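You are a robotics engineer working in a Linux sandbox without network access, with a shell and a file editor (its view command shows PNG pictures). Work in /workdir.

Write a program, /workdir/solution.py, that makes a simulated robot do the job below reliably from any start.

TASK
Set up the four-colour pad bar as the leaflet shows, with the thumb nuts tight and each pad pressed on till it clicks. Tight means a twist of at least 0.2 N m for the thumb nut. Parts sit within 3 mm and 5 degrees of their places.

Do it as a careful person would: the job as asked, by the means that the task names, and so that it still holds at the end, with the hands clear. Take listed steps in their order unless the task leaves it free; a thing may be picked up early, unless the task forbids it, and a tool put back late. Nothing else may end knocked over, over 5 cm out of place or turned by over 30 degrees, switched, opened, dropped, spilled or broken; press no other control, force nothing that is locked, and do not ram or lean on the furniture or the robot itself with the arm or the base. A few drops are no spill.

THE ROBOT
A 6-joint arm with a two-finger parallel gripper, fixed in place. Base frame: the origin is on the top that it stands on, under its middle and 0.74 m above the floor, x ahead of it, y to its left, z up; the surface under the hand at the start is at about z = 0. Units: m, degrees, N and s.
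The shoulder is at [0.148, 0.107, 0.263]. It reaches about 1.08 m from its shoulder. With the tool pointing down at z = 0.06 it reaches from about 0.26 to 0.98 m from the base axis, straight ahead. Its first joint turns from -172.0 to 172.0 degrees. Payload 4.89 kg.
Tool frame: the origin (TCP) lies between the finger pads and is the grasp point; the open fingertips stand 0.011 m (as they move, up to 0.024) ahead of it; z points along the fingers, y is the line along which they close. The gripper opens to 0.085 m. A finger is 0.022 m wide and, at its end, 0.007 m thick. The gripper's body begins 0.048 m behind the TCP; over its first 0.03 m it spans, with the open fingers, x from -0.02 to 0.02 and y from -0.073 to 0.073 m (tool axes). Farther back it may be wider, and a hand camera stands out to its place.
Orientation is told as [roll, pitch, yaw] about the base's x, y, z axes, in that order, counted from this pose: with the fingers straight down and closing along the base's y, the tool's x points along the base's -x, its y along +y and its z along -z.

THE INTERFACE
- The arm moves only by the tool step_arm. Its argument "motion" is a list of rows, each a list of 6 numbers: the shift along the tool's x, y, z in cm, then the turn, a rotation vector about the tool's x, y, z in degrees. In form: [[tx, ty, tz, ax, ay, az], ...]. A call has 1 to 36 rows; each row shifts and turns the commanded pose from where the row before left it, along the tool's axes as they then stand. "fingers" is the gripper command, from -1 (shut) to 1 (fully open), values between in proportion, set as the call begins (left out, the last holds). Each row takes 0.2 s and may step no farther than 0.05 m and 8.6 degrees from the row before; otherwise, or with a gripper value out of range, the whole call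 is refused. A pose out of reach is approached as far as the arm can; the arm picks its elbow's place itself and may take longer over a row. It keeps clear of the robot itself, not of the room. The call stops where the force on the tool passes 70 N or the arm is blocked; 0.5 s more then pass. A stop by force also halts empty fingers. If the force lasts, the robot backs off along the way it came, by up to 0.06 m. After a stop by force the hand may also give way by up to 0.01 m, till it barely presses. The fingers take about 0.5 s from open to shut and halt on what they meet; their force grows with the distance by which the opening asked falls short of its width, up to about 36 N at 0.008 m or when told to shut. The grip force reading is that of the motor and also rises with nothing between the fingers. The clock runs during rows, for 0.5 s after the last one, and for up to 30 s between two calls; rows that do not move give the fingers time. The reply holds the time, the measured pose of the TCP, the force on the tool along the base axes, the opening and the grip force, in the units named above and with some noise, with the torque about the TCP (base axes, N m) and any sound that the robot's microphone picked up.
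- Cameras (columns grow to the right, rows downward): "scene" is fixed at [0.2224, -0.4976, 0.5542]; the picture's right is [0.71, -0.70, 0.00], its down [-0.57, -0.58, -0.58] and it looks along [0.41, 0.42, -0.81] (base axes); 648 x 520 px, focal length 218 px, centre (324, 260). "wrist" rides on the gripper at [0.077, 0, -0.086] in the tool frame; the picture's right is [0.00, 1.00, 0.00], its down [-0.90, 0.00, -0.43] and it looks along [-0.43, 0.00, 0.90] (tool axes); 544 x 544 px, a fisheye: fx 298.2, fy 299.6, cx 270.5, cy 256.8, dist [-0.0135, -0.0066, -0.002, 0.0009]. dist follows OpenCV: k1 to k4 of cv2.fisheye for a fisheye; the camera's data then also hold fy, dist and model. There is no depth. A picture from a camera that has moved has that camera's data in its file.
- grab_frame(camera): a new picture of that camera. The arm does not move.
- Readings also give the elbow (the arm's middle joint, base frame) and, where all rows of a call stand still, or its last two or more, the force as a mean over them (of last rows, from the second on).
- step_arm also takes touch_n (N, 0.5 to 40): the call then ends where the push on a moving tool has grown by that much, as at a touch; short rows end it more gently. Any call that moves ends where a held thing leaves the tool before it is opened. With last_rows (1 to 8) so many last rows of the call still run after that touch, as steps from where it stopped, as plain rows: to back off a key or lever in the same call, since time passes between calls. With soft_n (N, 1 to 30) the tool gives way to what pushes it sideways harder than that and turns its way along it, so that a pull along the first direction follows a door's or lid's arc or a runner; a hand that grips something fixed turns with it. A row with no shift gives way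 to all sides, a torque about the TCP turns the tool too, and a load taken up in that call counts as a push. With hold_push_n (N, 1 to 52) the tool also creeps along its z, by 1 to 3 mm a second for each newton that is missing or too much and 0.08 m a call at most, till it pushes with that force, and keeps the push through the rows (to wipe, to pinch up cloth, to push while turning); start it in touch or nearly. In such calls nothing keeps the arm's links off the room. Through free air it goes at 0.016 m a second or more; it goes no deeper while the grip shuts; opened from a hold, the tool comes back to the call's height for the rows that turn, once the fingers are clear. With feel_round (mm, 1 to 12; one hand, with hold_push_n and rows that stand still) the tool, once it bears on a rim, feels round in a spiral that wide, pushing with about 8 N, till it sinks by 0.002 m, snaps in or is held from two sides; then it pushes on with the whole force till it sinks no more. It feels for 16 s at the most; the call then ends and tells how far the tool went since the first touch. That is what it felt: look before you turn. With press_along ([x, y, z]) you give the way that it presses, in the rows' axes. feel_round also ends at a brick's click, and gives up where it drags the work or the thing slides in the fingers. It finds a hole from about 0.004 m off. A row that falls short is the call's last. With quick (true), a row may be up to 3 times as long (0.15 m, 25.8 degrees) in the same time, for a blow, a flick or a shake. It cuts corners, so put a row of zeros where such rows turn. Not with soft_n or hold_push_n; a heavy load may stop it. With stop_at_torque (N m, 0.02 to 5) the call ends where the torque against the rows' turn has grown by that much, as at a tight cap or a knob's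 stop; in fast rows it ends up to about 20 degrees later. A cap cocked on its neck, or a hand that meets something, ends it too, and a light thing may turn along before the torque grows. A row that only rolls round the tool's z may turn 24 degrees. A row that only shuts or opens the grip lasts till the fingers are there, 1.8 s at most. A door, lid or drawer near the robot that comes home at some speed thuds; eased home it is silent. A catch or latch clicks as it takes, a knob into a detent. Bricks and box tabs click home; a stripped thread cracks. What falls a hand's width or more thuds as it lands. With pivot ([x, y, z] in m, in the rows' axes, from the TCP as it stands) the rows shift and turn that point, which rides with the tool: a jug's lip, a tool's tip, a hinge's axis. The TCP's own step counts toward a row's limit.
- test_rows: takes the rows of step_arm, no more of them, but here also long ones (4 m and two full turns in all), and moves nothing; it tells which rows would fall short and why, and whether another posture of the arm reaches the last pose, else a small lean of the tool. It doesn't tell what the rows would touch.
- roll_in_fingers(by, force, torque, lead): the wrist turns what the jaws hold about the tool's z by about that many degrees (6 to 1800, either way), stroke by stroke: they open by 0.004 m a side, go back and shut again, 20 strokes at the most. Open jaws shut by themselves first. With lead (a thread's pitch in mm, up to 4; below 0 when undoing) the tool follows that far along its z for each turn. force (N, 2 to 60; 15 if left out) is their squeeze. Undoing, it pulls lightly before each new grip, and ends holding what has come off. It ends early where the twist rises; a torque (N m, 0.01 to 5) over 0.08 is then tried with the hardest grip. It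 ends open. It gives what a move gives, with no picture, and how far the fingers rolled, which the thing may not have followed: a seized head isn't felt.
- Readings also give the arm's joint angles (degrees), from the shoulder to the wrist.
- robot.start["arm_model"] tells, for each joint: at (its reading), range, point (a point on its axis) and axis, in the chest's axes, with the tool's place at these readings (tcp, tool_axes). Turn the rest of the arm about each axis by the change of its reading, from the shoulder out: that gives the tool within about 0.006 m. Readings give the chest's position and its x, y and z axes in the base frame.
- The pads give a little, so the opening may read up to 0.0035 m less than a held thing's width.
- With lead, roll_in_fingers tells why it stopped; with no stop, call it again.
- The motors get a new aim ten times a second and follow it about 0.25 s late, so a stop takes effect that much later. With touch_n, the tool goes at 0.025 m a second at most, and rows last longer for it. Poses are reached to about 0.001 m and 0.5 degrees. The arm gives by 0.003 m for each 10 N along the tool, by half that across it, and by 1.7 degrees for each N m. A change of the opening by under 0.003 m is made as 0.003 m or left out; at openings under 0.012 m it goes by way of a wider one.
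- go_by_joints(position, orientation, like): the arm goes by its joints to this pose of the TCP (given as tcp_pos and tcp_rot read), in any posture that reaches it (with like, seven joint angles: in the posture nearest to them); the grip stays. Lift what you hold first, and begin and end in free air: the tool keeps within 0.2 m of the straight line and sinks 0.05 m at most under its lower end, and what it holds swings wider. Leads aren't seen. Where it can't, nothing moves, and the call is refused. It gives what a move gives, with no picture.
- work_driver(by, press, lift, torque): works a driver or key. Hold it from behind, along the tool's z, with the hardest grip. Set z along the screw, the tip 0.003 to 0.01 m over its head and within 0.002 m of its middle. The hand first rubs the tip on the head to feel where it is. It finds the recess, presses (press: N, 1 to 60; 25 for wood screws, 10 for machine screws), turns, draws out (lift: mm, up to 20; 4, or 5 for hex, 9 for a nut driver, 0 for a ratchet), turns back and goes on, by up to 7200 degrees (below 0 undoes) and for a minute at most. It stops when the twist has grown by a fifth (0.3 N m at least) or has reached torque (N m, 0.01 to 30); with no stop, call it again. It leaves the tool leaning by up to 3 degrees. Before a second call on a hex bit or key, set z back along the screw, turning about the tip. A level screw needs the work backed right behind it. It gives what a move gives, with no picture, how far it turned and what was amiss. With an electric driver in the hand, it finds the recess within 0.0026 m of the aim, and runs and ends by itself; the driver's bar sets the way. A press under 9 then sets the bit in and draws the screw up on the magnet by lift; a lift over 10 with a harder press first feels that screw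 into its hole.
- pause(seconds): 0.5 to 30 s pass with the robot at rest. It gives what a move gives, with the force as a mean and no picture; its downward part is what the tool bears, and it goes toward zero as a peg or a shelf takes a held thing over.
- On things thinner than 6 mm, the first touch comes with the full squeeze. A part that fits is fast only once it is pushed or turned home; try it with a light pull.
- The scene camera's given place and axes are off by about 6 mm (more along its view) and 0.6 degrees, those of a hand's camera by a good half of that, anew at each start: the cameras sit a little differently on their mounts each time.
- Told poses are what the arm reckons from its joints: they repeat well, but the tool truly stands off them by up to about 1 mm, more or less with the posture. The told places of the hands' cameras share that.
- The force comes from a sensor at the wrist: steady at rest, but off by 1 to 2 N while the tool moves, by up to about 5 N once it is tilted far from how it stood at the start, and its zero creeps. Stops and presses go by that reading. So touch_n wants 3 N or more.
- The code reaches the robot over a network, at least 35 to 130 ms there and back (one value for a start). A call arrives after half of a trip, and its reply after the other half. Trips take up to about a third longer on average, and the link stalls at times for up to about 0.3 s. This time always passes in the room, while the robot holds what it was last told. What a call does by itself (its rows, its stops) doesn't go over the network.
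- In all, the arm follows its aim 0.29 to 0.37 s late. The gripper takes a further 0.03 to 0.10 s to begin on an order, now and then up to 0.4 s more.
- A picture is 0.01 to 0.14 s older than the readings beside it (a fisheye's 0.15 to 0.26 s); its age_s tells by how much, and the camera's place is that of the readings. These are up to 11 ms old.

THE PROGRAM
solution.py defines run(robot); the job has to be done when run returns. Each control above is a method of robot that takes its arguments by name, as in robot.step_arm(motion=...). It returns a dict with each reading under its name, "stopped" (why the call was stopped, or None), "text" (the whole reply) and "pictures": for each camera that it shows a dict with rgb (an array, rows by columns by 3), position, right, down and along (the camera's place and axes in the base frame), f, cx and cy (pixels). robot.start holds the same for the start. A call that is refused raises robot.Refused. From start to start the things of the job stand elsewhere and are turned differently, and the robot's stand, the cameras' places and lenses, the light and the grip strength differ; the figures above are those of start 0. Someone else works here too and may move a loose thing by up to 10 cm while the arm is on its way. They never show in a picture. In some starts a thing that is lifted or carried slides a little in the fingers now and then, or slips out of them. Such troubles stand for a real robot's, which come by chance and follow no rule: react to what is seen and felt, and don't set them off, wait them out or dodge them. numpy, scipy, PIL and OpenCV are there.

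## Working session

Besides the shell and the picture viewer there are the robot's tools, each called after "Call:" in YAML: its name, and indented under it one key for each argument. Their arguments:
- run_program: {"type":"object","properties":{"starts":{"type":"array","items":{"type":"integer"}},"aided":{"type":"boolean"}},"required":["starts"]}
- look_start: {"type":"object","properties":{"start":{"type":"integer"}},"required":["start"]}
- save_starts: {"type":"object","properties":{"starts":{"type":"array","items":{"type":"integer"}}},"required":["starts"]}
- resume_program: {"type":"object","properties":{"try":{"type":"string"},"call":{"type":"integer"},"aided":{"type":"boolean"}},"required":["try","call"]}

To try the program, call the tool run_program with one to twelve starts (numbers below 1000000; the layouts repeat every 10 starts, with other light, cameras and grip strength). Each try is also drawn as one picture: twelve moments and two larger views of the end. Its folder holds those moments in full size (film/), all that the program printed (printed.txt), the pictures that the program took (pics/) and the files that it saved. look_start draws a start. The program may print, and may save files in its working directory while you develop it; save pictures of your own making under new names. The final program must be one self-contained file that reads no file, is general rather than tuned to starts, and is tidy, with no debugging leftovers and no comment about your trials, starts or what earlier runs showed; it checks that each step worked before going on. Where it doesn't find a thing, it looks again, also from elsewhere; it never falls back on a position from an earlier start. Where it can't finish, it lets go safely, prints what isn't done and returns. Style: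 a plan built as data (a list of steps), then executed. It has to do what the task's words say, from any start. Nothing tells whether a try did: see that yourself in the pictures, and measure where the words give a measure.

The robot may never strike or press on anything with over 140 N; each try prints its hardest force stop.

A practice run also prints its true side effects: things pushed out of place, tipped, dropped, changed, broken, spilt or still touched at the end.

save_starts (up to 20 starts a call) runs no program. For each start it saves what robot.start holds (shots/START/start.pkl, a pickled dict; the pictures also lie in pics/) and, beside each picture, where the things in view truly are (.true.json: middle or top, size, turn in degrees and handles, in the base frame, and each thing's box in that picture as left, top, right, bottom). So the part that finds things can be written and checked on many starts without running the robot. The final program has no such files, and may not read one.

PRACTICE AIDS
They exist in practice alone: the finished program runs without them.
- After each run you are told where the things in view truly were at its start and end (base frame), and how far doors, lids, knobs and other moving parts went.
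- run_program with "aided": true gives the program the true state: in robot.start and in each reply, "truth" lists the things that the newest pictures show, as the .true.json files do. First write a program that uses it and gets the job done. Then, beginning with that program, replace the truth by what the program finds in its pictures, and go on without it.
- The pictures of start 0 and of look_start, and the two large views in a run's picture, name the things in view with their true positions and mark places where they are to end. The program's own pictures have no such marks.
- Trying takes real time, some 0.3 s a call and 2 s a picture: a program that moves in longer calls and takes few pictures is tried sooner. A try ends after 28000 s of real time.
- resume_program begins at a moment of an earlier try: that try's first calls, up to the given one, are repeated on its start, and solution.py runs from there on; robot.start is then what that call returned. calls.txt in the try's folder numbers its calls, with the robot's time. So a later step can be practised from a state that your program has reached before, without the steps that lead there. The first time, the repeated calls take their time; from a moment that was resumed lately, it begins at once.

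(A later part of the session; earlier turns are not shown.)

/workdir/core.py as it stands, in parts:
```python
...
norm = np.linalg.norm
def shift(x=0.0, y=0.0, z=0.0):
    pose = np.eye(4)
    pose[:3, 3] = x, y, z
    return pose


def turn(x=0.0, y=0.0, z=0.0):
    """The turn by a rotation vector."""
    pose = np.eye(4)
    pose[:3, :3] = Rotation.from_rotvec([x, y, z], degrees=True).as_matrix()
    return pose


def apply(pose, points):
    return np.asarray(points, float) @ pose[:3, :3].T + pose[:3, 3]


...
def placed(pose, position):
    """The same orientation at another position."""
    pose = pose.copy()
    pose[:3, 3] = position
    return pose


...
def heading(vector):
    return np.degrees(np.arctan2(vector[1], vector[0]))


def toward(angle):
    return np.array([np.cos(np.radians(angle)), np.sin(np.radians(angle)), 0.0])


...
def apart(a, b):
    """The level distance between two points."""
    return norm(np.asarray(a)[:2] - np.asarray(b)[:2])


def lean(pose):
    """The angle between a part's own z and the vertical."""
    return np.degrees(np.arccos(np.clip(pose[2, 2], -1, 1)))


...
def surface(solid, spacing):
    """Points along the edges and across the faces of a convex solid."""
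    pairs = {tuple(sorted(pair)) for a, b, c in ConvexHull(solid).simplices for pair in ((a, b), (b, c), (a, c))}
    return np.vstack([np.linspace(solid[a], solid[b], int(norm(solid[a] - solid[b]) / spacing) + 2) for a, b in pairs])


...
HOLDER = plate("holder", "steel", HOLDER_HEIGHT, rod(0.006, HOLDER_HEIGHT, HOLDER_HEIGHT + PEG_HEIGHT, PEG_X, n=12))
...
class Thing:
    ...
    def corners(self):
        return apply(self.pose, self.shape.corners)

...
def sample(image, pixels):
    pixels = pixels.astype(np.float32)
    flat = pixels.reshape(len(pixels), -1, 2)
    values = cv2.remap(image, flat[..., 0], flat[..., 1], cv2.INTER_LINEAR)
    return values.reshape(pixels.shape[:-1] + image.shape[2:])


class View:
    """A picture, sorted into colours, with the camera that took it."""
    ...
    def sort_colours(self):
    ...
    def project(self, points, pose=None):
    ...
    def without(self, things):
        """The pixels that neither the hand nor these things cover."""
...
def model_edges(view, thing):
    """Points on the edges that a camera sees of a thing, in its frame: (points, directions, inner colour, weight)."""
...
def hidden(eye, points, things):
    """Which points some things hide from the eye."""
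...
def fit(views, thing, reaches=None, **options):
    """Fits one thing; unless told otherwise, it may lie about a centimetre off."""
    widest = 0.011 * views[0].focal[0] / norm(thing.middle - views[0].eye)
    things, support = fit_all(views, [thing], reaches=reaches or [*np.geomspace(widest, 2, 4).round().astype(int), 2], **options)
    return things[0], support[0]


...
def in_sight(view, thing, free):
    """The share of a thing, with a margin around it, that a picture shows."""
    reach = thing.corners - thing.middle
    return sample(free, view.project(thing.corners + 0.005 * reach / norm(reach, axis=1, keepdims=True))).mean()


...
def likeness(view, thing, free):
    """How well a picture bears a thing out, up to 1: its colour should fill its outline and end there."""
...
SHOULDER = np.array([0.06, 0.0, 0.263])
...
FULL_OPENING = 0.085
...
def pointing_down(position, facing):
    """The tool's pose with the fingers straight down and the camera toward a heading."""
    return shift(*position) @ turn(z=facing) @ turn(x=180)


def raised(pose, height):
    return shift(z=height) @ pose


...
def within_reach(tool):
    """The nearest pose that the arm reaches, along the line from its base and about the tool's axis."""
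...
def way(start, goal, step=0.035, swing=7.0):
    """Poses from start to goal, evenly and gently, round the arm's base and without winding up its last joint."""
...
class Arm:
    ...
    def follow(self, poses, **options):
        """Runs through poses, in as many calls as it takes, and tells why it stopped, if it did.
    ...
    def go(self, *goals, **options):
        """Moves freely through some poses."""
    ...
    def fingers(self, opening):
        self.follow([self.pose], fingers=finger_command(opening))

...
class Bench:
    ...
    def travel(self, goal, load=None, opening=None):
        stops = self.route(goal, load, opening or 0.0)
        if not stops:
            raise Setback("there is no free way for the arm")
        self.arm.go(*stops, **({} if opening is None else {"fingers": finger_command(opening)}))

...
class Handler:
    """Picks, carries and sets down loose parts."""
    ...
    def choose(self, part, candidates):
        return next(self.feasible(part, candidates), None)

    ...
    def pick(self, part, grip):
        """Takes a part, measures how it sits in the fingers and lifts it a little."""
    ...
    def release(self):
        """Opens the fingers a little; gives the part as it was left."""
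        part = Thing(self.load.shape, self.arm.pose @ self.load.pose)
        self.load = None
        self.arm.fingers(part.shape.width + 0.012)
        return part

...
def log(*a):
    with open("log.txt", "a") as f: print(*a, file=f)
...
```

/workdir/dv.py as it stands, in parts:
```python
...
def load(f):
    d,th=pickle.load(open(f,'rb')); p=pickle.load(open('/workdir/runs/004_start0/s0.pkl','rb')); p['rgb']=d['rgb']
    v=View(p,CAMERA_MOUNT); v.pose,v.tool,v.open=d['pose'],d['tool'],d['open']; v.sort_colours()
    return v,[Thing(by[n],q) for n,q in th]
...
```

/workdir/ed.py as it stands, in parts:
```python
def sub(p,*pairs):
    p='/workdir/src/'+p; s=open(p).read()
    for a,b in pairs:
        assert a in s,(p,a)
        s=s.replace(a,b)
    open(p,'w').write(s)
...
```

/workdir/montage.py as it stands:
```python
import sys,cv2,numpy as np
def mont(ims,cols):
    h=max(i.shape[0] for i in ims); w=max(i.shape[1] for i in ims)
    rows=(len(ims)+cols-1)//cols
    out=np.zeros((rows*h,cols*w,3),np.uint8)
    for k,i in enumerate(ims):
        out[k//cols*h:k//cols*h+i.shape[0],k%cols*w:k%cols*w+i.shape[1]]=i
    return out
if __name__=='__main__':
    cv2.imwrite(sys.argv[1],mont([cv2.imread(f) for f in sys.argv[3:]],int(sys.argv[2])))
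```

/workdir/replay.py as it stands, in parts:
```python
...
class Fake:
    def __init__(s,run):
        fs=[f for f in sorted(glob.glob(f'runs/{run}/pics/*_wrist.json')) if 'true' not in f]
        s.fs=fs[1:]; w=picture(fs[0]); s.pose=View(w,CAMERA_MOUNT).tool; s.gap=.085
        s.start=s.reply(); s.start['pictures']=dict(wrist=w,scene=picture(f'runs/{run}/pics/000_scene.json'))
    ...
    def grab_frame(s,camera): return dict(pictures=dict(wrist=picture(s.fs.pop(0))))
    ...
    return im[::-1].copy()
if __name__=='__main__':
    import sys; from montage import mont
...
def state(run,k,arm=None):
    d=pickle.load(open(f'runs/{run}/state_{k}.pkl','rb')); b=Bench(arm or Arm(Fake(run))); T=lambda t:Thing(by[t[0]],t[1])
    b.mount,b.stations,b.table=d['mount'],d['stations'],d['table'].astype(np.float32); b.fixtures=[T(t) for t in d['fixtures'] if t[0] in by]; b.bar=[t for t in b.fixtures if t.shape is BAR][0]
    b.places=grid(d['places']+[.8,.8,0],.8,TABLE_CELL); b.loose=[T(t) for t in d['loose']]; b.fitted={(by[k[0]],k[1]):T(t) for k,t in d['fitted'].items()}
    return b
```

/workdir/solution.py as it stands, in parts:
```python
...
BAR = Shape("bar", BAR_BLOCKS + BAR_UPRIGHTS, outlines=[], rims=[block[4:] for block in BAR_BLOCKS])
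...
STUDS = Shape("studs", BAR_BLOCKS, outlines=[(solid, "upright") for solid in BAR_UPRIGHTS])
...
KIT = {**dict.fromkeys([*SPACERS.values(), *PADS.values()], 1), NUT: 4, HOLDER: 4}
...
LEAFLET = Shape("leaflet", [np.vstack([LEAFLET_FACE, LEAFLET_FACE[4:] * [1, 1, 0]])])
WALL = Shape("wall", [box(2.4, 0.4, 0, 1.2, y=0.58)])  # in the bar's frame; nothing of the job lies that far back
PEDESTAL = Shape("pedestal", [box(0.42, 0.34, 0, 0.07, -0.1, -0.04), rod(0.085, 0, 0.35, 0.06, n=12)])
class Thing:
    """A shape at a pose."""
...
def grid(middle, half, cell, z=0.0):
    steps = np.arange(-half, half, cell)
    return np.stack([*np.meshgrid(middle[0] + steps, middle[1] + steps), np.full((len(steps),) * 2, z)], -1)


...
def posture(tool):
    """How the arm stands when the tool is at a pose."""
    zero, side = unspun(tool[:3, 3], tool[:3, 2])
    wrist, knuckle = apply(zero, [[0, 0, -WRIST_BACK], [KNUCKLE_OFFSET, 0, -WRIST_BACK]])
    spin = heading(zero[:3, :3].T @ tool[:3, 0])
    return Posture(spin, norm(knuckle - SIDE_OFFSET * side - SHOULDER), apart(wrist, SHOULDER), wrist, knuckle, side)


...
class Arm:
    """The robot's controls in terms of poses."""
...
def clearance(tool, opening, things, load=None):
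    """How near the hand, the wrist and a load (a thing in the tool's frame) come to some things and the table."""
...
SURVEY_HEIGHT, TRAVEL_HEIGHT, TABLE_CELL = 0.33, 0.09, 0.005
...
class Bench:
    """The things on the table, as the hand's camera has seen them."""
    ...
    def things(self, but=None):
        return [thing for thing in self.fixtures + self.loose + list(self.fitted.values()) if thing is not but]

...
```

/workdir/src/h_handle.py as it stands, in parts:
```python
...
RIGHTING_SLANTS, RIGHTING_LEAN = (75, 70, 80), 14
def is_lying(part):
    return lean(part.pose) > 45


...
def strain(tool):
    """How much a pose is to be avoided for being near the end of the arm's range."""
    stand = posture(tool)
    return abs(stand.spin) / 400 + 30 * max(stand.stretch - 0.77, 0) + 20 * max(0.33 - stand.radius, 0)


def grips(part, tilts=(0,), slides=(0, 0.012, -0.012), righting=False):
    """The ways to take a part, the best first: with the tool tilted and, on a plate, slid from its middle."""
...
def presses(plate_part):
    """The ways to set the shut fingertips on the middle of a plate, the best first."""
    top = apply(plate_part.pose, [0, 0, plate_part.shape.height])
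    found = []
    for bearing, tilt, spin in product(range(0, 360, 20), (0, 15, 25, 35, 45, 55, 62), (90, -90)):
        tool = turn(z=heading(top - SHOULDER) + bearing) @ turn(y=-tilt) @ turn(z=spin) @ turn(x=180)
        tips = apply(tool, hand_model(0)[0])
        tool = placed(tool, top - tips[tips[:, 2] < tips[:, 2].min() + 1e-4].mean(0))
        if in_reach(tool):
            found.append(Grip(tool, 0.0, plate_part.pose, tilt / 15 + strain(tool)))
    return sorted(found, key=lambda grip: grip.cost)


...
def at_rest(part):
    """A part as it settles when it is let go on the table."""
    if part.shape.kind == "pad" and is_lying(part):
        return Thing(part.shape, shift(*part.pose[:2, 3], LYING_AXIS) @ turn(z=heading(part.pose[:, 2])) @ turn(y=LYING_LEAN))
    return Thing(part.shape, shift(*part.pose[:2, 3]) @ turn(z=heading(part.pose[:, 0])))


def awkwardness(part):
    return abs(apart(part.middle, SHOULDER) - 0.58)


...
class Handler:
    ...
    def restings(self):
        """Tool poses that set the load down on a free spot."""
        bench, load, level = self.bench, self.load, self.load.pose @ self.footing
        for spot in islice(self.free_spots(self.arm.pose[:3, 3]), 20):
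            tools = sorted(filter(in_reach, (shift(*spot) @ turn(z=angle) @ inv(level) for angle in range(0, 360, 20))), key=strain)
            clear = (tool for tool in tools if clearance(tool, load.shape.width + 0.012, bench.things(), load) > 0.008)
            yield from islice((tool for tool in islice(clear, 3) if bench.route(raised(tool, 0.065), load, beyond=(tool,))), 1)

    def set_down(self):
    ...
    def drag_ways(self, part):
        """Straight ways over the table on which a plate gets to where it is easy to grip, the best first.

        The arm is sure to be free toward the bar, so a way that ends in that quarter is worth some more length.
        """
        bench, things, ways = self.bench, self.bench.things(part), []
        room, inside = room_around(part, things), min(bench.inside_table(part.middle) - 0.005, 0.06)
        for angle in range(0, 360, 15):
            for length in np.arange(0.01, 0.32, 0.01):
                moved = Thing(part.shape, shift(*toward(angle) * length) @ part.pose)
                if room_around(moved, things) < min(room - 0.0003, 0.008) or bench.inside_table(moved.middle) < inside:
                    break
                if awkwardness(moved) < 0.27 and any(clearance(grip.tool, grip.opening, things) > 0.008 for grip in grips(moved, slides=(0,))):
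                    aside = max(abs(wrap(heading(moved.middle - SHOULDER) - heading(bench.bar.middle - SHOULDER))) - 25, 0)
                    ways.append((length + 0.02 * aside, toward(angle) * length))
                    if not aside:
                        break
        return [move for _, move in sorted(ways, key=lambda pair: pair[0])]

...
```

View /workdir/v/a.png

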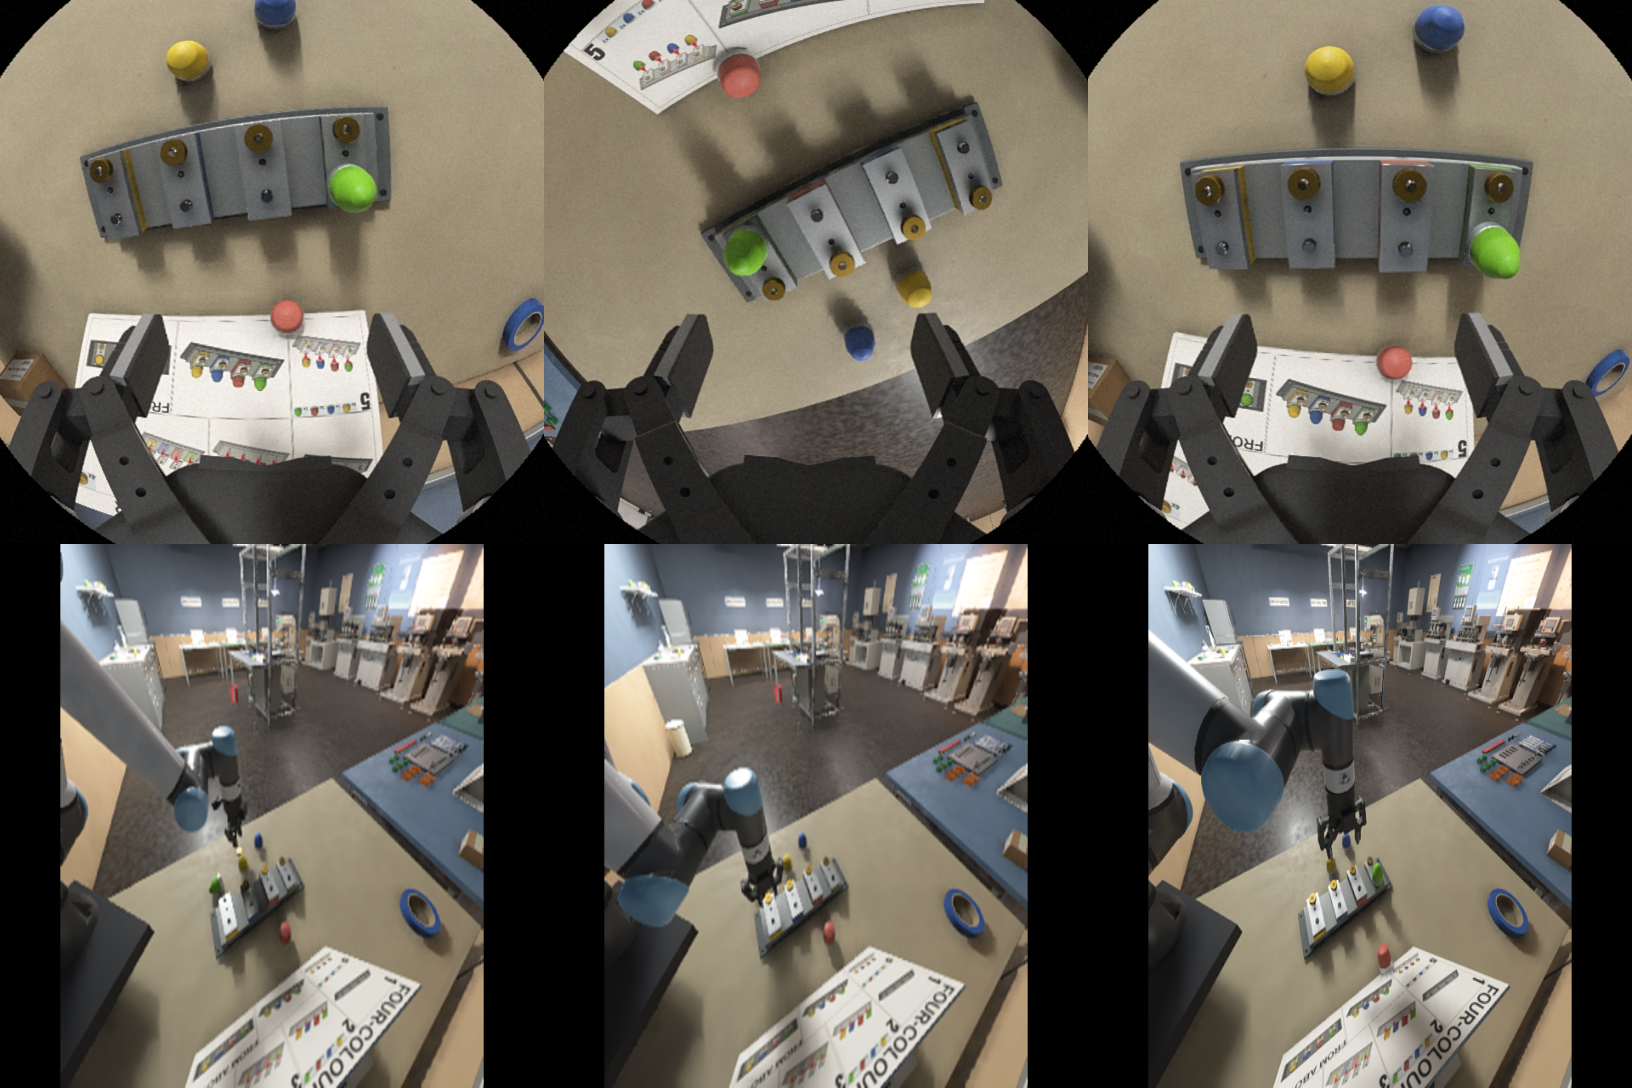

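```bash
cd /workdir && ls -d runs/01[0-8]* | tr '\n' ' '; echo; for f in runs/01[0-8]*/log.txt; do grep -H -B8 "left the tool" $f | grep "==\|left the tool; the com" | grep -v SETBACK | cut -c1-150 | sed 's/runs\///; s/log.txt//'; done; grep -c SLID runs/01[5-8]*/log.txt
```

```text
runs/010_start12 runs/011_start0 runs/011_start2 runs/012_start0 runs/012_start2 runs/013_start2 runs/014_start1 runs/014_start3 runs/014_start4 runs/014_start5 runs/014_start6 runs/014_start7 runs/014_start8 runs/014_start9 runs/015_start0 runs/015_start2 runs/015_start3 runs/015_start5 runs/015_start6 runs/015_start7 runs/015_start8 runs/015_start9 runs/016_start3 runs/017_start3 runs/018_start0 runs/018_start13 runs/018_start3 runs/018_start5 runs/018_start8 runs/018_start9 
015_start0/-  . == red spacer red 117.3
015_start0/:    t133 [0.2183, -0.3319, 0.1351] F [-0.3 -0.2 -0.8] T [0.03, -0.04, -0.02] gap 0.0301 0.1 {} heard: thud stopped in row 8: t
015_start3/:    t3564 [0.1395, -0.4202, 0.0449] F [-1.96 -0.3  -0.38] T [0.17, -0.3, -0.06] gap 0.03 0.1 {} stopped in row 3: the held thi
015_start5/-  . == holder yellow 337.5
015_start5/:    t375 [0.2705, 0.638, 0.1315] F [-0.4  0.3  0.3] T [-0.06, -0.07, -0.02] gap 0.03 0.0 {} stopped in row 5: the held thing l
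015_start8/-  . == blue spacer blue 141.8
015_start8/:    t156 [0.4751, -0.5004, 0.1331] F [0.2 0.8 0.1] T [-0.1, 0.01, 0.0] gap 0.0304 0.0 {} stopped in row 5: the held thing left
015_start8/:    t228 [0.5897, -0.6337, 0.1318] F [-0.5 -0.1  0. ] T [0.05, -0.08, 0.01] gap 0.0304 0.0 {} heard: thud stopped in row 7: th
015_start8/-  . == nut green 485.4
015_start8/:    t498 [0.2734, -0.5201, 0.1255] F [-0.7  0.5  0.2] T [-0.07, -0.11, 0.01] gap 0.0144 0.1 {} stopped in row 6: the held thin
015_start8/-  . == nut red 681.8
015_start8/:    t696 [0.2199, -0.3537, 0.1061] F [-0.7  1.1  0.8] T [-0.14, -0.11, 0.0] gap 0.0144 0.2 {} stopped in row 6: the held thing
015_start9/-  . == green spacer green 88.8
015_start9/:    t106 [0.3448, -0.151, 0.0924] F [ 0.1 -0.2  0.1] T [0.04, 0.05, 0.0] gap 0.03 0.0 {} stopped in row 5: the held thing left
015_start9/-  . == holder red 262.8
015_start9/:    t278 [0.6133, -0.5779, 0.0435] F [-0.22 -0.05 -0.16] T [0.08, 0.03, -0.02] gap 0.0304 0.0 {} stopped in row 3: the held th
018_start3/-  . == red spacer red 120.1
018_start3/:    t189 [0.1297, -0.303, 0.0436] F [-0.36  0.87 -0.62] T [-0.07, -0.04, -0.01] gap 0.03 0.1 {} stopped in row 3: the held thi
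018_start5/-  . == green spacer green 85.6
018_start5/:    t109 [0.0929, 0.4582, 0.1062] F [-0.4 -0.4  0.4] T [0.05, -0.08, -0.01] gap 0.03 0.0 {} stopped in row 8: the held thing l
018_start8/-  . == red spacer red 138.5
018_start8/:    t153 [0.6151, -0.4386, 0.1179] F [0.2 0.7 0.4] T [-0.09, 0.04, 0.01] gap 0.03 0.1 {} stopped in row 6: the held thing left
018_start8/-  . == holder yellow 364.6
018_start8/:    t399 [0.39, -0.2387, 0.0442] F [-0.38  0.94 -0.08] T [-0.12, -0.03, 0.0] gap 0.0304 0.0 {} stopped in row 3: the held thin
018_start8/-  . == holder yellow 399.0
018_start8/:    t429 [0.3577, -0.2826, 0.1141] F [0.2 0.9 0.6] T [-0.13, 0.03, -0.01] gap 0.0304 0.1 {} heard: thud stopped in row 7: the 
018_start8/-  . == nut blue 850.9
018_start8/:    t863 [0.4645, -0.3495, 0.0471] F [-1.01  0.46  0.53] T [0.01, -0.12, 0.0] gap 0.0144 0.0 {} stopped in row 3: the held thi
018_start8/-  . == red pad red 1350.6
018_start8/:    t1367 [0.356, -0.5513, 0.1103] F [-0.7  0.7  0.5] T [-0.08, -0.1, -0.01] gap 0.0323 0.0 {} stopped in row 11: the held thi
018_start9/-  . == red spacer red 121.2
018_start9/:    t136 [0.2391, -0.3611, 0.1182] F [-0.2  0.   0.1] T [0.0, -0.02, 0.0] gap 0.03 0.0 {} stopped in row 6: the held thing lef
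018_start9/-  . == red spacer red 135.5
018_start9/:    t163 [0.2158, -0.351, 0.044] F [ 0.04  0.29 -0.37] T [0.03, 0.08, -0.01] gap 0.03 0.0 {} stopped in row 3: the held thing 
018_start9/-  . == green pad green 1856.6
018_start9/:    t1872 [0.5188, -0.6488, 0.0978] F [-0.22 -0.08  0.25] T [0.04, 0.0, 0.01] gap 0.032 0.1 {} stopped in row 5: the held thin
runs/015_start0/log.txt:5
runs/015_start2/log.txt:0
runs/015_start3/log.txt:0
runs/015_start5/log.txt:2
runs/015_start6/log.txt:0
runs/015_start7/log.txt:1
runs/015_start8/log.txt:3
runs/015_start9/log.txt:2
runs/017_start3/log.txt:0
runs/018_start0/log.txt:2
runs/018_start13/log.txt:0
runs/018_start3/log.txt:1
runs/018_start5/log.txt:4
runs/018_start8/log.txt:0
runs/018_start9/log.txt:0
```

```bash
cd /workdir && python - <<'E'
import cv2,glob
from montage import mont
fs=sorted(glob.glob('runs/018_start8/pics/*_wrist.png'))[-3:]
ims=[]
for f,c in zip(fs,((287,315),(196,75),(306,362))):
    im=cv2.imread(f); x,y=c; y=max(y,70); ims.append(cv2.resize(im[y-70:y+70,x-70:x+70],(480,480),interpolation=cv2.INTER_CUBIC))
im=cv2.imread('runs/018_start8/film/11_1387s.png'); print(im.shape)
h,w=im.shape[:2]; ims.append(cv2.resize(im[int(h*.62):int(h*.92),int(w*.35):int(w*.75)],(480,480),interpolation=cv2.INTER_CUBIC))
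for s in (0,5):
    im=cv2.imread(sorted(glob.glob(f'runs/018_start{s}/film/*'))[-1]); h,w=im.shape[:2]; ims.append(cv2.resize(im,(480,480)))
cv2.imwrite('v/a.png',mont(ims,3))
E
```

```text
(400, 640, 3)
```

View /workdir/v/a.png

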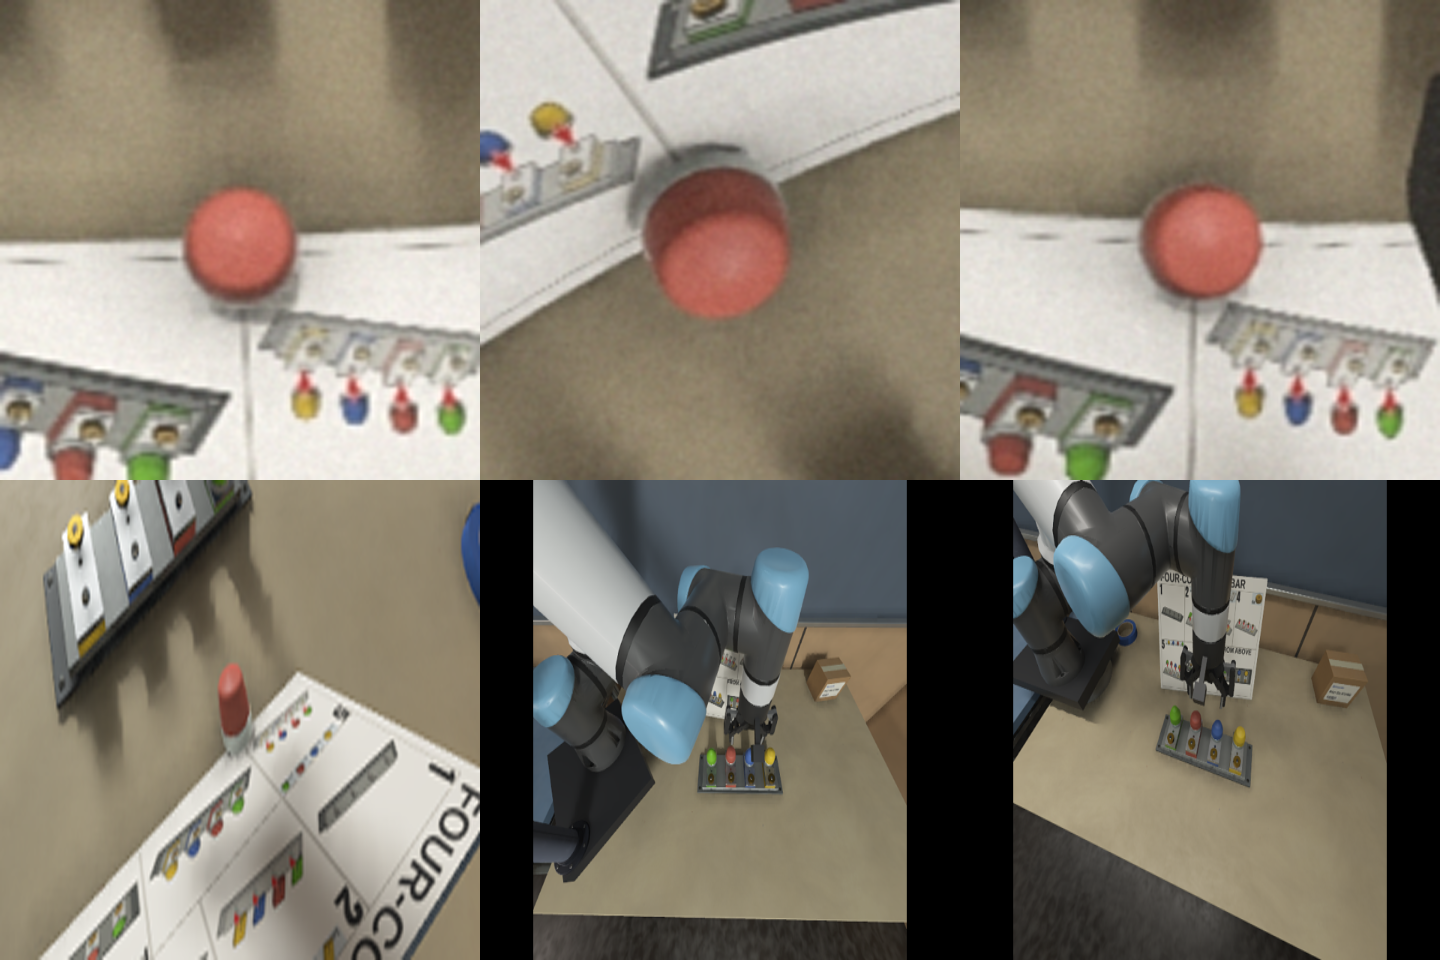

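```bash
cd /workdir && cat ed.py build.sh && python - <<'E'
from ed import *
sub('h_handle.py',
 ('(0, 15, 25, 35, 45, 55, 62), (90, -90)):','(15, 25, 35, 45, 55, 62), (90, -90)):'),
 ('''    """The ways to set the shut fingertips on the middle of a plate, the best first."""''',
  '''    """The ways to set the shut fingertips on the middle of a plate, the best first: aslant, with the arm not folded."""'''),
 ('tilt / 15 + strain(tool)))','tilt / 15 + strain(tool) + 40 * max(0.42 - posture(tool).radius, 0)))'),
 ('''def awkwardness(part):''','''def is_handy(part, things):
    """Whether there is ample room to take a part from straight above or, if it lies, to stand it up."""
    candidates = grips(part, RIGHTING_SLANTS, righting=True) if is_lying(part) else grips(part, slides=(0,))
    return any(strain(grip.tool) < 0.38 and clearance(grip.tool, grip.opening, things) > 0.008 for grip in candidates)


def awkwardness(part):'''),
 ('''awkwardness(moved) < 0.27 and any(clearance(grip.tool, grip.opening, things) > 0.008 for grip in grips(moved, slides=(0,))):''','''awkwardness(moved) < 0.27 and is_handy(moved, things):'''),
 ('''            clear = (tool for tool in tools if clearance(tool, load.shape.width + 0.012, bench.things(), load) > 0.008)
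''','''            clear = (tool for tool in tools if clearance(tool, load.shape.width + 0.012, bench.things(), load) > 0.008
                     and is_handy(at_rest(Thing(load.shape, tool @ load.pose)), bench.things()))
'''))
E
cat > harness.py <<'E'
"""python harness.py RUN K body.py : solution.py that restores state K of RUN; prints the call to resume from"""
import sys,pickle,base64,zlib,subprocess,numpy as np
run,k,body=sys.argv[1:4]
d=pickle.load(open(f'runs/{run}/state_{k}.pkl','rb'))
blob=base64.b64encode(zlib.compress(pickle.dumps(d))).decode()
open('x2.py','w').write(f'''
def restore(robot):
    import base64, zlib
    d = pickle.loads(zlib.decompress(base64.b64decode("{blob}")))
    by = {{s.name: s for s in [*KIT, BAR, STUDS, LEAFLET, PEDESTAL, WALL]}}
    T = lambda t: Thing(by[t[0]], t[1])
    arm = Arm(robot); b = Bench(arm)
    b.mount, b.stations, b.table = d["mount"], d["stations"], d["table"].astype(np.float32)
    b.fixtures = [T(t) for t in d["fixtures"]]; b.bar = [t for t in b.fixtures if t.shape is BAR][0]
    b.places = grid(d["places"] + [.8, .8, 0], .8, TABLE_CELL); b.loose = [T(t) for t in d["loose"]]
    b.fitted = {{(by[k[0]], k[1]): T(t) for k, t in d["fitted"].items()}}
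    return arm, b
FIRST = {k}
'''+open('src/z_run.py').read()+open(body).read())
subprocess.run(['./build.sh','x2.py'])
calls=[l.split() for l in open(f'runs/{run}/calls.txt')]
print('t',d['t'],'call',[c for c in calls if c[3]=='step_arm' and float(c[1])<=d['t']+0.06][-1])
E
grep -n "'wall'" -c runs/018_start0/log.txt; python -c "
import pickle;d=pickle.load(open('/workdir/runs/018_start0/state_0.pkl','rb'));print([t[0] for t in d['fixtures']])"; head -c 900 shots/0/pics/*wrist.true.json
```

```text
def sub(p,*pairs):
    p='/workdir/src/'+p; s=open(p).read()
    for a,b in pairs:
        assert a in s,(p,a)
        s=s.replace(a,b)
    open(p,'w').write(s)
def between(p,a,b,new):
    p='/workdir/src/'+p; s=open(p).read(); i=s.index(a); j=s.index(b,i) if b else len(s); open(p,'w').write(s[:i]+new+s[j:])
#!/bin/sh
cd /workdir; cat src/[a-y]_*.py > core.py; cat core.py ${1:-src/z_run.py} > solution.py
0
['pedestal', 'wall', 'bar', 'leaflet']
{"time_s": 0.0, "things": [{"name": "spacer block", "centre": [0.359, -0.168, 0.004], "size": [0.042, 0.093, 0.008], "yaw": -139.0, "tilt": 0, "foot_top_z": [0.0, 0.008], "box": [253, 27, 340, 101]}, {"name": "pad holder", "centre": [0.586, -0.753, 0.009], "size": [0.042, 0.093, 0.018], "yaw": -54.0, "tilt": 0, "foot_top_z": [0.0, 0.018], "box": [-23, 217, 10, 268]}, {"name": "spacer block", "centre": [0.19, -0.323, 0.01], "size": [0.042, 0.093, 0.02], "yaw": -162.0, "tilt": 0, "foot_top_z": [0.0, 0.02], "box": [119, -66, 220, -4]}, {"name": "pad holder", "centre": [0.698, -0.443, 0.009], "size": [0.042, 0.093, 0.018], "yaw": -148.0, "tilt": 0, "foot_top_z": [0.0, 0.018], "box": [97, 278, 150, 326]}, {"name": "spacer block", "centre": [0.212, -0.19, 0.006], "size": [0.042, 0.093, 0.012], "yaw": -68.0, "tilt": 0, "foot_top_z": [0.0, 0.012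], "box": [240, -62, 308, -2]}, {"name": "pad holde
```

```bash
cd /workdir && cat > b1.py <<'E'

def run(robot):
    import json
    arm, bench = restore(robot)
    handler = Handler(arm, bench)
    rng = np.random.default_rng(1)
    parts = sorted(bench.loose, key=lambda p: {"spacer": 2, "holder": 3, "nut": 0, "pad": 1}[p.shape.kind])
    n = 0
    for part in parts:
        try:
            grip = handler.choose(part, grips(part))
            if not grip:
                continue
            handler.pick(part, grip)
            n += 1
            where = apply(bench.bar.pose, [(-0.15, -0.05, 0.05, 0.15)[n % 4], rng.choice([-1, 1]) * rng.uniform(0.04, 0.07), 0.125])
            tool = placed(arm.pose, where)
            tool = within_reach(tool @ turn(z=rng.uniform(-40, 40)) @ turn(*rng.uniform(-8, 8, 2)))
            arm.go(raised(arm.pose, 0.12 - arm.pose[2, 3]))
            bench.travel(tool, handler.load)
            handler.release()
            arm.robot.pause(seconds=1.5)
            views, truths = [], []
            for angle in (-135, -45, 45, 135):
                facing = heading(SHOULDER - where) + angle
                goal = within_reach(pointing_down([*(where + 0.05 * toward(facing))[:2], 0.15], facing))
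                try:
                    bench.travel(goal, opening=FULL_OPENING)
                except Setback:
                    continue
                reply = robot.grab_frame(camera="wrist")
                view = View(reply["pictures"]["wrist"], bench.mount, arm.gap)
                views.append(dict(rgb=view.rgb.astype(np.uint8), pose=view.pose, tool=view.tool, open=view.open))
                truths.append(reply.get("truth"))
            pickle.dump(dict(name=part.shape.name, where=where, views=views, truths=truths), open(f"drop_{n:02d}.pkl", "wb"))
        except Setback as setback:
            log("SETBACK", setback)
            handler.load = None
            arm.fingers(0.07)
            arm.follow(way(arm.pose, raised(arm.pose, 0.08)))
E
python harness.py 018_start0 0 b1.py
```

```text
t 87.1 call ['58', '87.1', 's', 'step_arm']
```

Call:
resume_program:
  try: "018_start0"
  call: 59
  aided: true

```text
start 0: the program ran to its end; ended at 576 s after 309 calls; force stops 0; side effects: pb pad2 on the floor; picture: runs/023_start0/film.png
truly, at the start (base frame, m): spacer block middle [0.359, -0.168, 0.004], turned -139.0 degrees; pad holder middle [0.586, -0.753, 0.009], turned -54.0 degrees; spacer block middle [0.19, -0.323, 0.01], turned -162.0 degrees; pad holder middle [0.698, -0.443, 0.009], turned -148.0 degrees; spacer block middle [0.212, -0.19, 0.006], turned -68.0 degrees; pad holder middle [0.725, -0.794, 0.009], turned 158.0 degrees; spacer block middle [0.292, -0.256, 0.008], turned 138.0 degrees; pad holder middle [0.698, -0.642, 0.009], turned 94.0 degrees; thumb nut middle [0.363, -0.535, 0.007], turned -11.0 degrees; silicone pad middle [0.472, -0.325, 0.02], turned 4.0 degrees; thumb nut middle [0.522,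 -0.386, 0.007], turned 141.0 degrees; silicone pad middle [0.311, -0.625, 0.022], turned -145.0 degrees; thumb nut middle [0.418, -0.607, 0.007], turned 137.0 degrees; silicone pad middle [0.247, -0.544, 0.026], turned -43.0 degrees; thumb nut middle [0.436, -0.551, 0.007], turned 36.0 degrees; silicone pad middle [0.571, -0.578, 0.024], turned 42.0 degrees
truly, at the end (base frame, m): spacer block middle [0.179, -0.411, 0.004], turned 121.0 degrees; pad holder middle [0.586, -0.753, 0.009], turned -54.0 degrees; spacer block middle [0.299, -0.431, 0.01], turned 64.0 degrees; pad holder middle [0.604, -0.5, 0.015], turned -163.0 degrees; spacer block middle [0.204, -0.187, 0.006], turned -79.0 degrees; pad holder middle [0.725, -0.794, 0.009], turned 158.0 degrees; spacer block middle [0.434, -0.558, 0.02], turned -83.0 degrees; pad holder middle [0.698, -0.642, 0.009], turned 96.0 degrees; thumb nut middle [0.466, -0.605, 0.007], turned 64.0 degrees; silicone pad middle [0.154, -0.038, 0.02], turned 61.0 degrees; thumb nut middle [0.283, -0.531, 0.007], turned 180.0 degrees; silicone pad middle [0.541, -0.306, 0.029], turned -170.0 degrees; thumb nut middle [0.418, -0.607, 0.007], turned 137.0 degrees; thumb nut middle [0.571, -0.359, 0.012], turned 177.0 degrees; silicone pad middle [0.622, -0.569, 0.022], turned 59.0 degrees; pad silicone carton middle [1.029, -0.555, 0.055], turned -38.0 degrees
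```

```bash
cd /workdir && cat > drops.py <<'E'
from replay import *
import pickle,os
core.log=lambda *a:None
def mkview(d,run):
    v=View.__new__(View); j=json.load(open(f'runs/{run}/pics/000_wrist.json')) if os.path.exists(f'runs/{run}/pics/000_wrist.json') else json.load(open(sorted(f for f in glob.glob(f'runs/{run}/pics/*_wrist.json') if 'true' not in f)[0]))
    v.rgb=d['rgb'].astype(np.float32); v.pose=d['pose']; v.tool=d['tool']; v.open=d['open']; v.focal=np.array([j['f'],j['fy']]); v.centre=np.array([j['cx'],j['cy']]); v.dist=j['dist']; v.sort_colours()
    return v
def load(f):
    d=pickle.load(open(f,'rb')); d['views']=[mkview(x,f.split('/')[1]) for x in d['views']]; return d
if __name__=='__main__':
    from montage import mont
    import sys
    ims=[]
    for f in sorted(glob.glob(f'runs/{sys.argv[1]}/drop_*.pkl')):
        d=load(f); kind=d['name'].split()[-1]
        ts={tuple(t['centre']):t for T in d['truths'] if T for t in (T if isinstance(T,list) else T['things']) if kind in t['name'].split()[-2:] and (kind!='pad' or 'silicone pad'==t['name'])}
        t=min(ts.values(),key=lambda t:apart(t['centre'],d['where']),default=None)
        print(f[-6:-4],d['name'],d['where'][:2],len(d['views']),t and (t['centre'],t['tilt'],t['foot_top_z']))
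        im=d['views'][1].rgb.astype(np.uint8)[:,:,::-1].copy(); cv2.putText(im,f[-6:-4]+d['name'],(5,25),0,.9,(255,255,255),2); ims.append(cv2.resize(im,(400,400),interpolation=cv2.INTER_AREA))
    cv2.imwrite('v/a.png',mont(ims,4))
E
python drops.py 023_start0; grep SETBACK runs/023_start0/log.txt | cut -c1-150
```

```text
01 nut [ 0.34 -0.43] 4 ([0.363, -0.535, 0.007], 0, [0.0, 0.013])
02 nut [ 0.5  -0.42] 4 ([0.571, -0.359, 0.012], 90, [-0.005, 0.029])
03 nut [ 0.49 -0.57] 4 ([0.457, -0.604, 0.007], 0, [0.0, 0.013])
04 green pad [ 0.29 -0.35] 4 ([0.246, -0.545, 0.026], 0, [0.0, 0.052])
05 red pad [ 0.43 -0.35] 4 ([0.541, -0.306, 0.029], 25, [-0.004, 0.062])
06 blue pad [ 0.41 -0.5 ] 4 ([0.571, -0.578, 0.024], 0, [0.0, 0.048])
07 yellow pad [ 0.57 -0.49] 4 ([0.634, -0.556, 0.022], 151, [-0.014, 0.058])
08 green spacer [ 0.28 -0.36] 4 ([0.19, -0.323, 0.01], 0, [0.0, 0.02])
09 red spacer [ 0.35 -0.42] 4 ([0.299, -0.431, 0.01], 180, [0.0, 0.02])
10 yellow spacer [ 0.42 -0.5 ] 4 ([0.434, -0.558, 0.02], 165, [0.0, 0.041])
11 holder [ 0.57 -0.49] 4 ([0.604, -0.5, 0.015], 17, [0.0, 0.029])
SETBACK the fingers met something on the way to the nut
SETBACK stopped in row 3: the held thing left the tool; the commanded pose is now the measured one
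```

View /workdir/v/a.png

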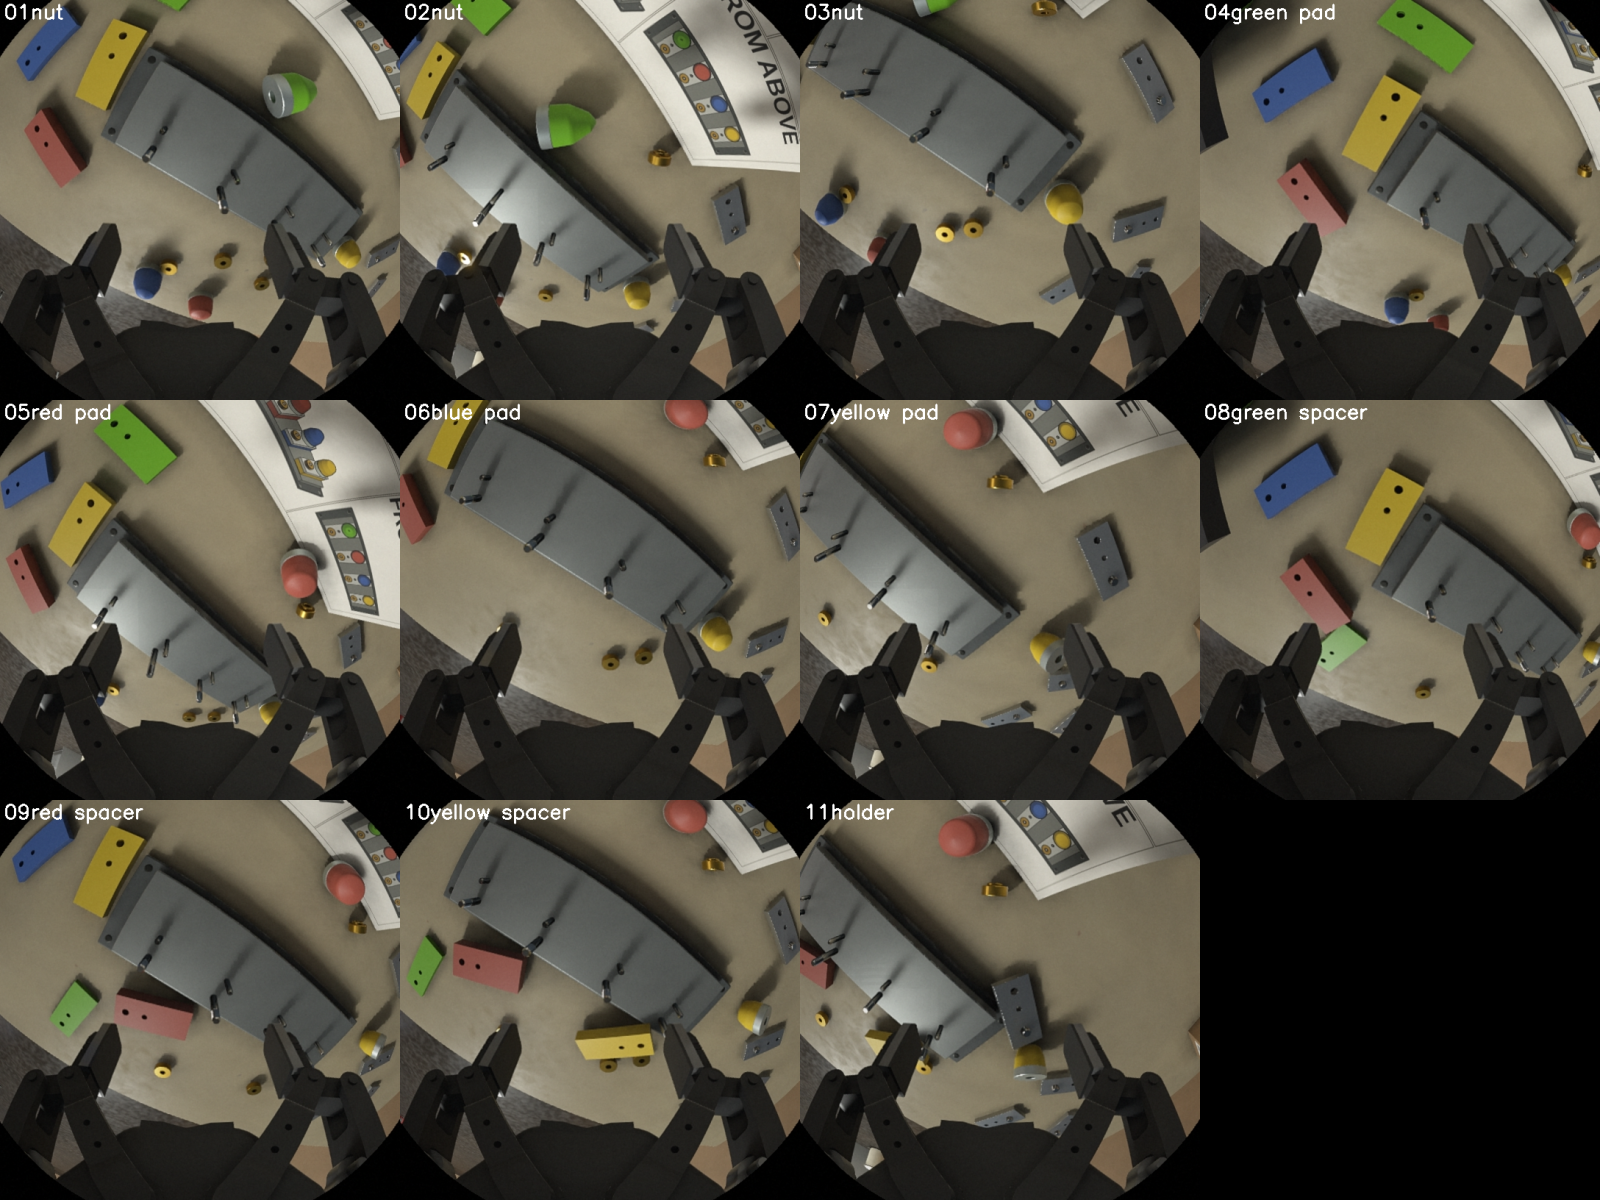

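```bash
cd /workdir && cat > stray.py <<'E'
from drops import *
from scipy.ndimage import uniform_filter, map_coordinates

def colour_votes(views, shape, known, points):
    """How well pictures bear out that points belong to a loose part of a shape, from -1 to 1; 0 where it may be hidden."""
    alike = [thing for thing in known if thing.shape in KIT or shape is HOLDER]
    votes = [np.maximum(2 * view.colours[shape.colour] * view.without(alike) - 1, -1.0 * view.without(known)) for view in views]
    return np.mean([sample(vote.astype(np.float32), view.project(points)) for vote, view in zip(votes, views)], 0)


def blobs(views, shape, known, middle, half):
    """Places over the table at which the pictures agree on a shape's colour, the clearest first."""
    places = np.array([grid(middle, half, 0.005, z) for z in np.arange(0.005, 0.06, 0.005)])
    score = uniform_filter(colour_votes(views, shape, known, places.reshape(-1, *places.shape[2:])).reshape(places.shape[:3]),
                           (2, *[int(shape.width / 0.008)] * 2))
    while score.max() > 0.15:
        place = places.reshape(-1, 3)[score.argmax()]
        yield place, score.max()
        score[norm(places - place, axis=-1) < 0.06] = 0


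def merit(views, part, known):
    _, support = fit(views, part, (2,), freedom=(0,) * 6, others=known)
    return support + np.mean([likeness(view, part, view.open) for view in views if in_sight(view, part, view.open) > 0.5] or [0])


def any_pose(views, shape, known, place):
    """The pose near a place in which a shape fits the pictures best, however it lies."""
    random = np.random.default_rng(0)
    centre = shape.body.mean(0)
    points = (surface(shape.body, 0.01) - centre) * 0.92
    points = points[random.choice(len(points), 60)]
    space = np.array([grid(place, 0.09, 0.002, z) for z in np.arange(-0.004, 0.1, 0.002)])
    votes = colour_votes(views, shape, known, space.reshape(-1, *space.shape[2:])).reshape(space.shape[:3])
    votes[:2] = -1
    turns, middles = Rotation.random(4000, random).as_matrix(), np.tile(place, (4000, 1))
    for spread in np.geomspace(0.012, 0.001, 8):
        turns = Rotation.from_rotvec(random.normal(0, 25 * spread, (4000, 3))).as_matrix() @ turns
        middles = middles + random.normal(0, spread, (4000, 3))
        cells = (points @ turns.transpose(0, 2, 1) + middles[:, None] - space[0, 0, 0]) / 0.002
        order = np.argsort(-map_coordinates(votes, cells.T[::-1], order=1, cval=-1).mean(0))
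        turns, middles = (np.repeat(x[order[:400]], 10, 0) for x in (turns, middles))
    fits = []
    for turned, middle in zip(turns[::200], middles[::200]):
        pose = shift(*middle)
        pose[:3, :3] = turned
        fits.append(fit(views, Thing(shape, pose @ shift(*-centre)), (8, 5, 3, 2), freedom=(0.01,) * 3 + (15,) * 3, others=known)[0])
    return max(fits, key=lambda part: merit(views, part, known))

def truths(d):
    return list({tuple(t['centre']):t for T in d['truths'] if T for t in (T if isinstance(T,list) else T['things'])}.values())
def overlay(v,ts,size=150):
    im=cv2.resize(v.rgb.astype(np.uint8)[:,:,::-1],None,fx=3,fy=3,interpolation=cv2.INTER_CUBIC)
    for t in ts:
        for pts,ways,o,w in model_edges(v,t):
            for u in v.project(apply(t.pose,pts)): cv2.circle(im,tuple(np.round((u+.5)*3-.5).astype(int).tolist()),1,(255,0,255),-1)
    c=np.clip((v.project(ts[0].middle)*3).astype(int),size,1632-size)
    return cv2.resize(im[c[1]-size:c[1]+size,c[0]-size:c[0]+size],(200,200),interpolation=cv2.INTER_AREA)
CASES=[('02','nut',(0.571,-0.359)),('05','red pad',(0.541,-0.306)),('07','yellow pad',(0.634,-0.556)),('09','red spacer',(0.299,-0.431)),('10','yellow spacer',(0.434,-0.558)),('11','holder',(0.604,-0.5)),('03','nut',(0.457,-0.604)),('02','green pad',(0.472,-0.325))]
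if __name__=='__main__':
    from montage import mont
    ims=[]
    for n,name,at in CASES:
        d=load(f'runs/023_start0/drop_{n}.pkl'); b=state('018_start0',0); shape=by[name]; views=d['views']
        T=truths(d); t=min(T,key=lambda t:apart(t['centre'],at))
        known=[x for x in b.known() if x.shape not in KIT or any(apart(x.middle,u['centre'])<0.008 and u is not t for u in T)]
        t0=time.time(); bl=list(islice(blobs(views,shape,known,d['where'],0.3),3)); t1=time.time()
        print(name,'truth',t['centre'],t['tilt'],'blobs',[(p,round(float(s),2)) for p,s in bl])
        place=min(bl,key=lambda x:apart(x[0],at))[0] if bl else np.array(t['centre'])
        p=any_pose(views,shape,known,place)
        print('   ',p.middle*1000,round(lean(p.pose)),round(merit(views,p,known),2),'low',p.corners[:,2].min().round(4),'time',round(t1-t0,1),round(time.time()-t1,1))
        ims+=[overlay(v,[p]) for v in views]
    cv2.imwrite('v/a.png',mont(ims,8))
E
python stray.py
```

```text
nut truth [0.571, -0.359, 0.012] 90 blobs [(array([ 0.57, -0.36,  0.01]), 1.0), (array([ 0.29, -0.53,  0.01]), 0.73), (array([ 0.64, -0.31,  0.06]), 0.25)]
    [ 570.79 -358.9    12.08] 89 1.85 low -0.0004 time 0.2 3.5
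red pad truth [0.541, -0.306, 0.029] 25 blobs [(array([ 0.55, -0.31,  0.01]), 0.75), (array([ 0.6 , -0.27,  0.06]), 0.22), (array([ 0.69, -0.24,  0.01]), 0.19)]
    [ 540.87 -306.     28.93] 85 1.53 low 0.0052 time 0.2 3.6
yellow pad truth [0.634, -0.556, 0.022] 151 blobs [(array([ 0.57, -0.36,  0.01]), 0.68), (array([ 0.47, -0.6 ,  0.01]), 0.66), (array([ 0.28, -0.53,  0.01]), 0.48)]
    [ 458.62 -607.11   19.78] 157 1.06 low -0.0032 time 0.1 3.4
red spacer truth [0.299, -0.431, 0.01] 180 blobs [(array([ 0.32, -0.45,  0.01]), 1.0), (array([ 0.27, -0.41,  0.01]), 1.0), (array([ 0.54, -0.3 ,  0.01]), 0.5)]
    [ 299.04 -431.55    9.78] 0 1.95 low -0.0004 time 0.1 3.1
yellow spacer truth [0.434, -0.558, 0.02] 165 blobs [(array([ 0.4 , -0.57,  0.01]), 1.0), (array([ 0.46, -0.56,  0.01]), 1.0), (array([ 0.62, -0.55,  0.02]), 0.92)]
    [ 433.75 -558.25   20.53] 15 1.9 low 0.0002 time 0.1 4.4
holder truth [0.604, -0.5, 0.015] 17 blobs [(array([ 0.61, -0.51,  0.01]), 0.99), (array([ 0.62, -0.58,  0.04]), 0.64), (array([ 0.57, -0.49,  0.05]), 0.25)]
    [ 603.05 -500.05   10.72] 16 1.84 low 0.0 time 0.2 3.4
nut truth [0.457, -0.604, 0.007] 0 blobs [(array([ 0.46, -0.61,  0.01]), 1.0), (array([ 0.29, -0.53,  0.01]), 1.0), (array([ 0.58, -0.36,  0.01]), 1.0)]
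    [ 457.05 -604.34    6.5 ] 1 1.94 low -0.0001 time 0.2 3.3
green pad truth [0.472, -0.325, 0.02] 97 blobs [(array([ 0.48, -0.32,  0.02]), 0.95), (array([ 0.57, -0.23,  0.06]), 0.18)]
    [ 472.2  -325.39   19.85] 97 1.93 low -0.0007 time 0.2 4.1
```

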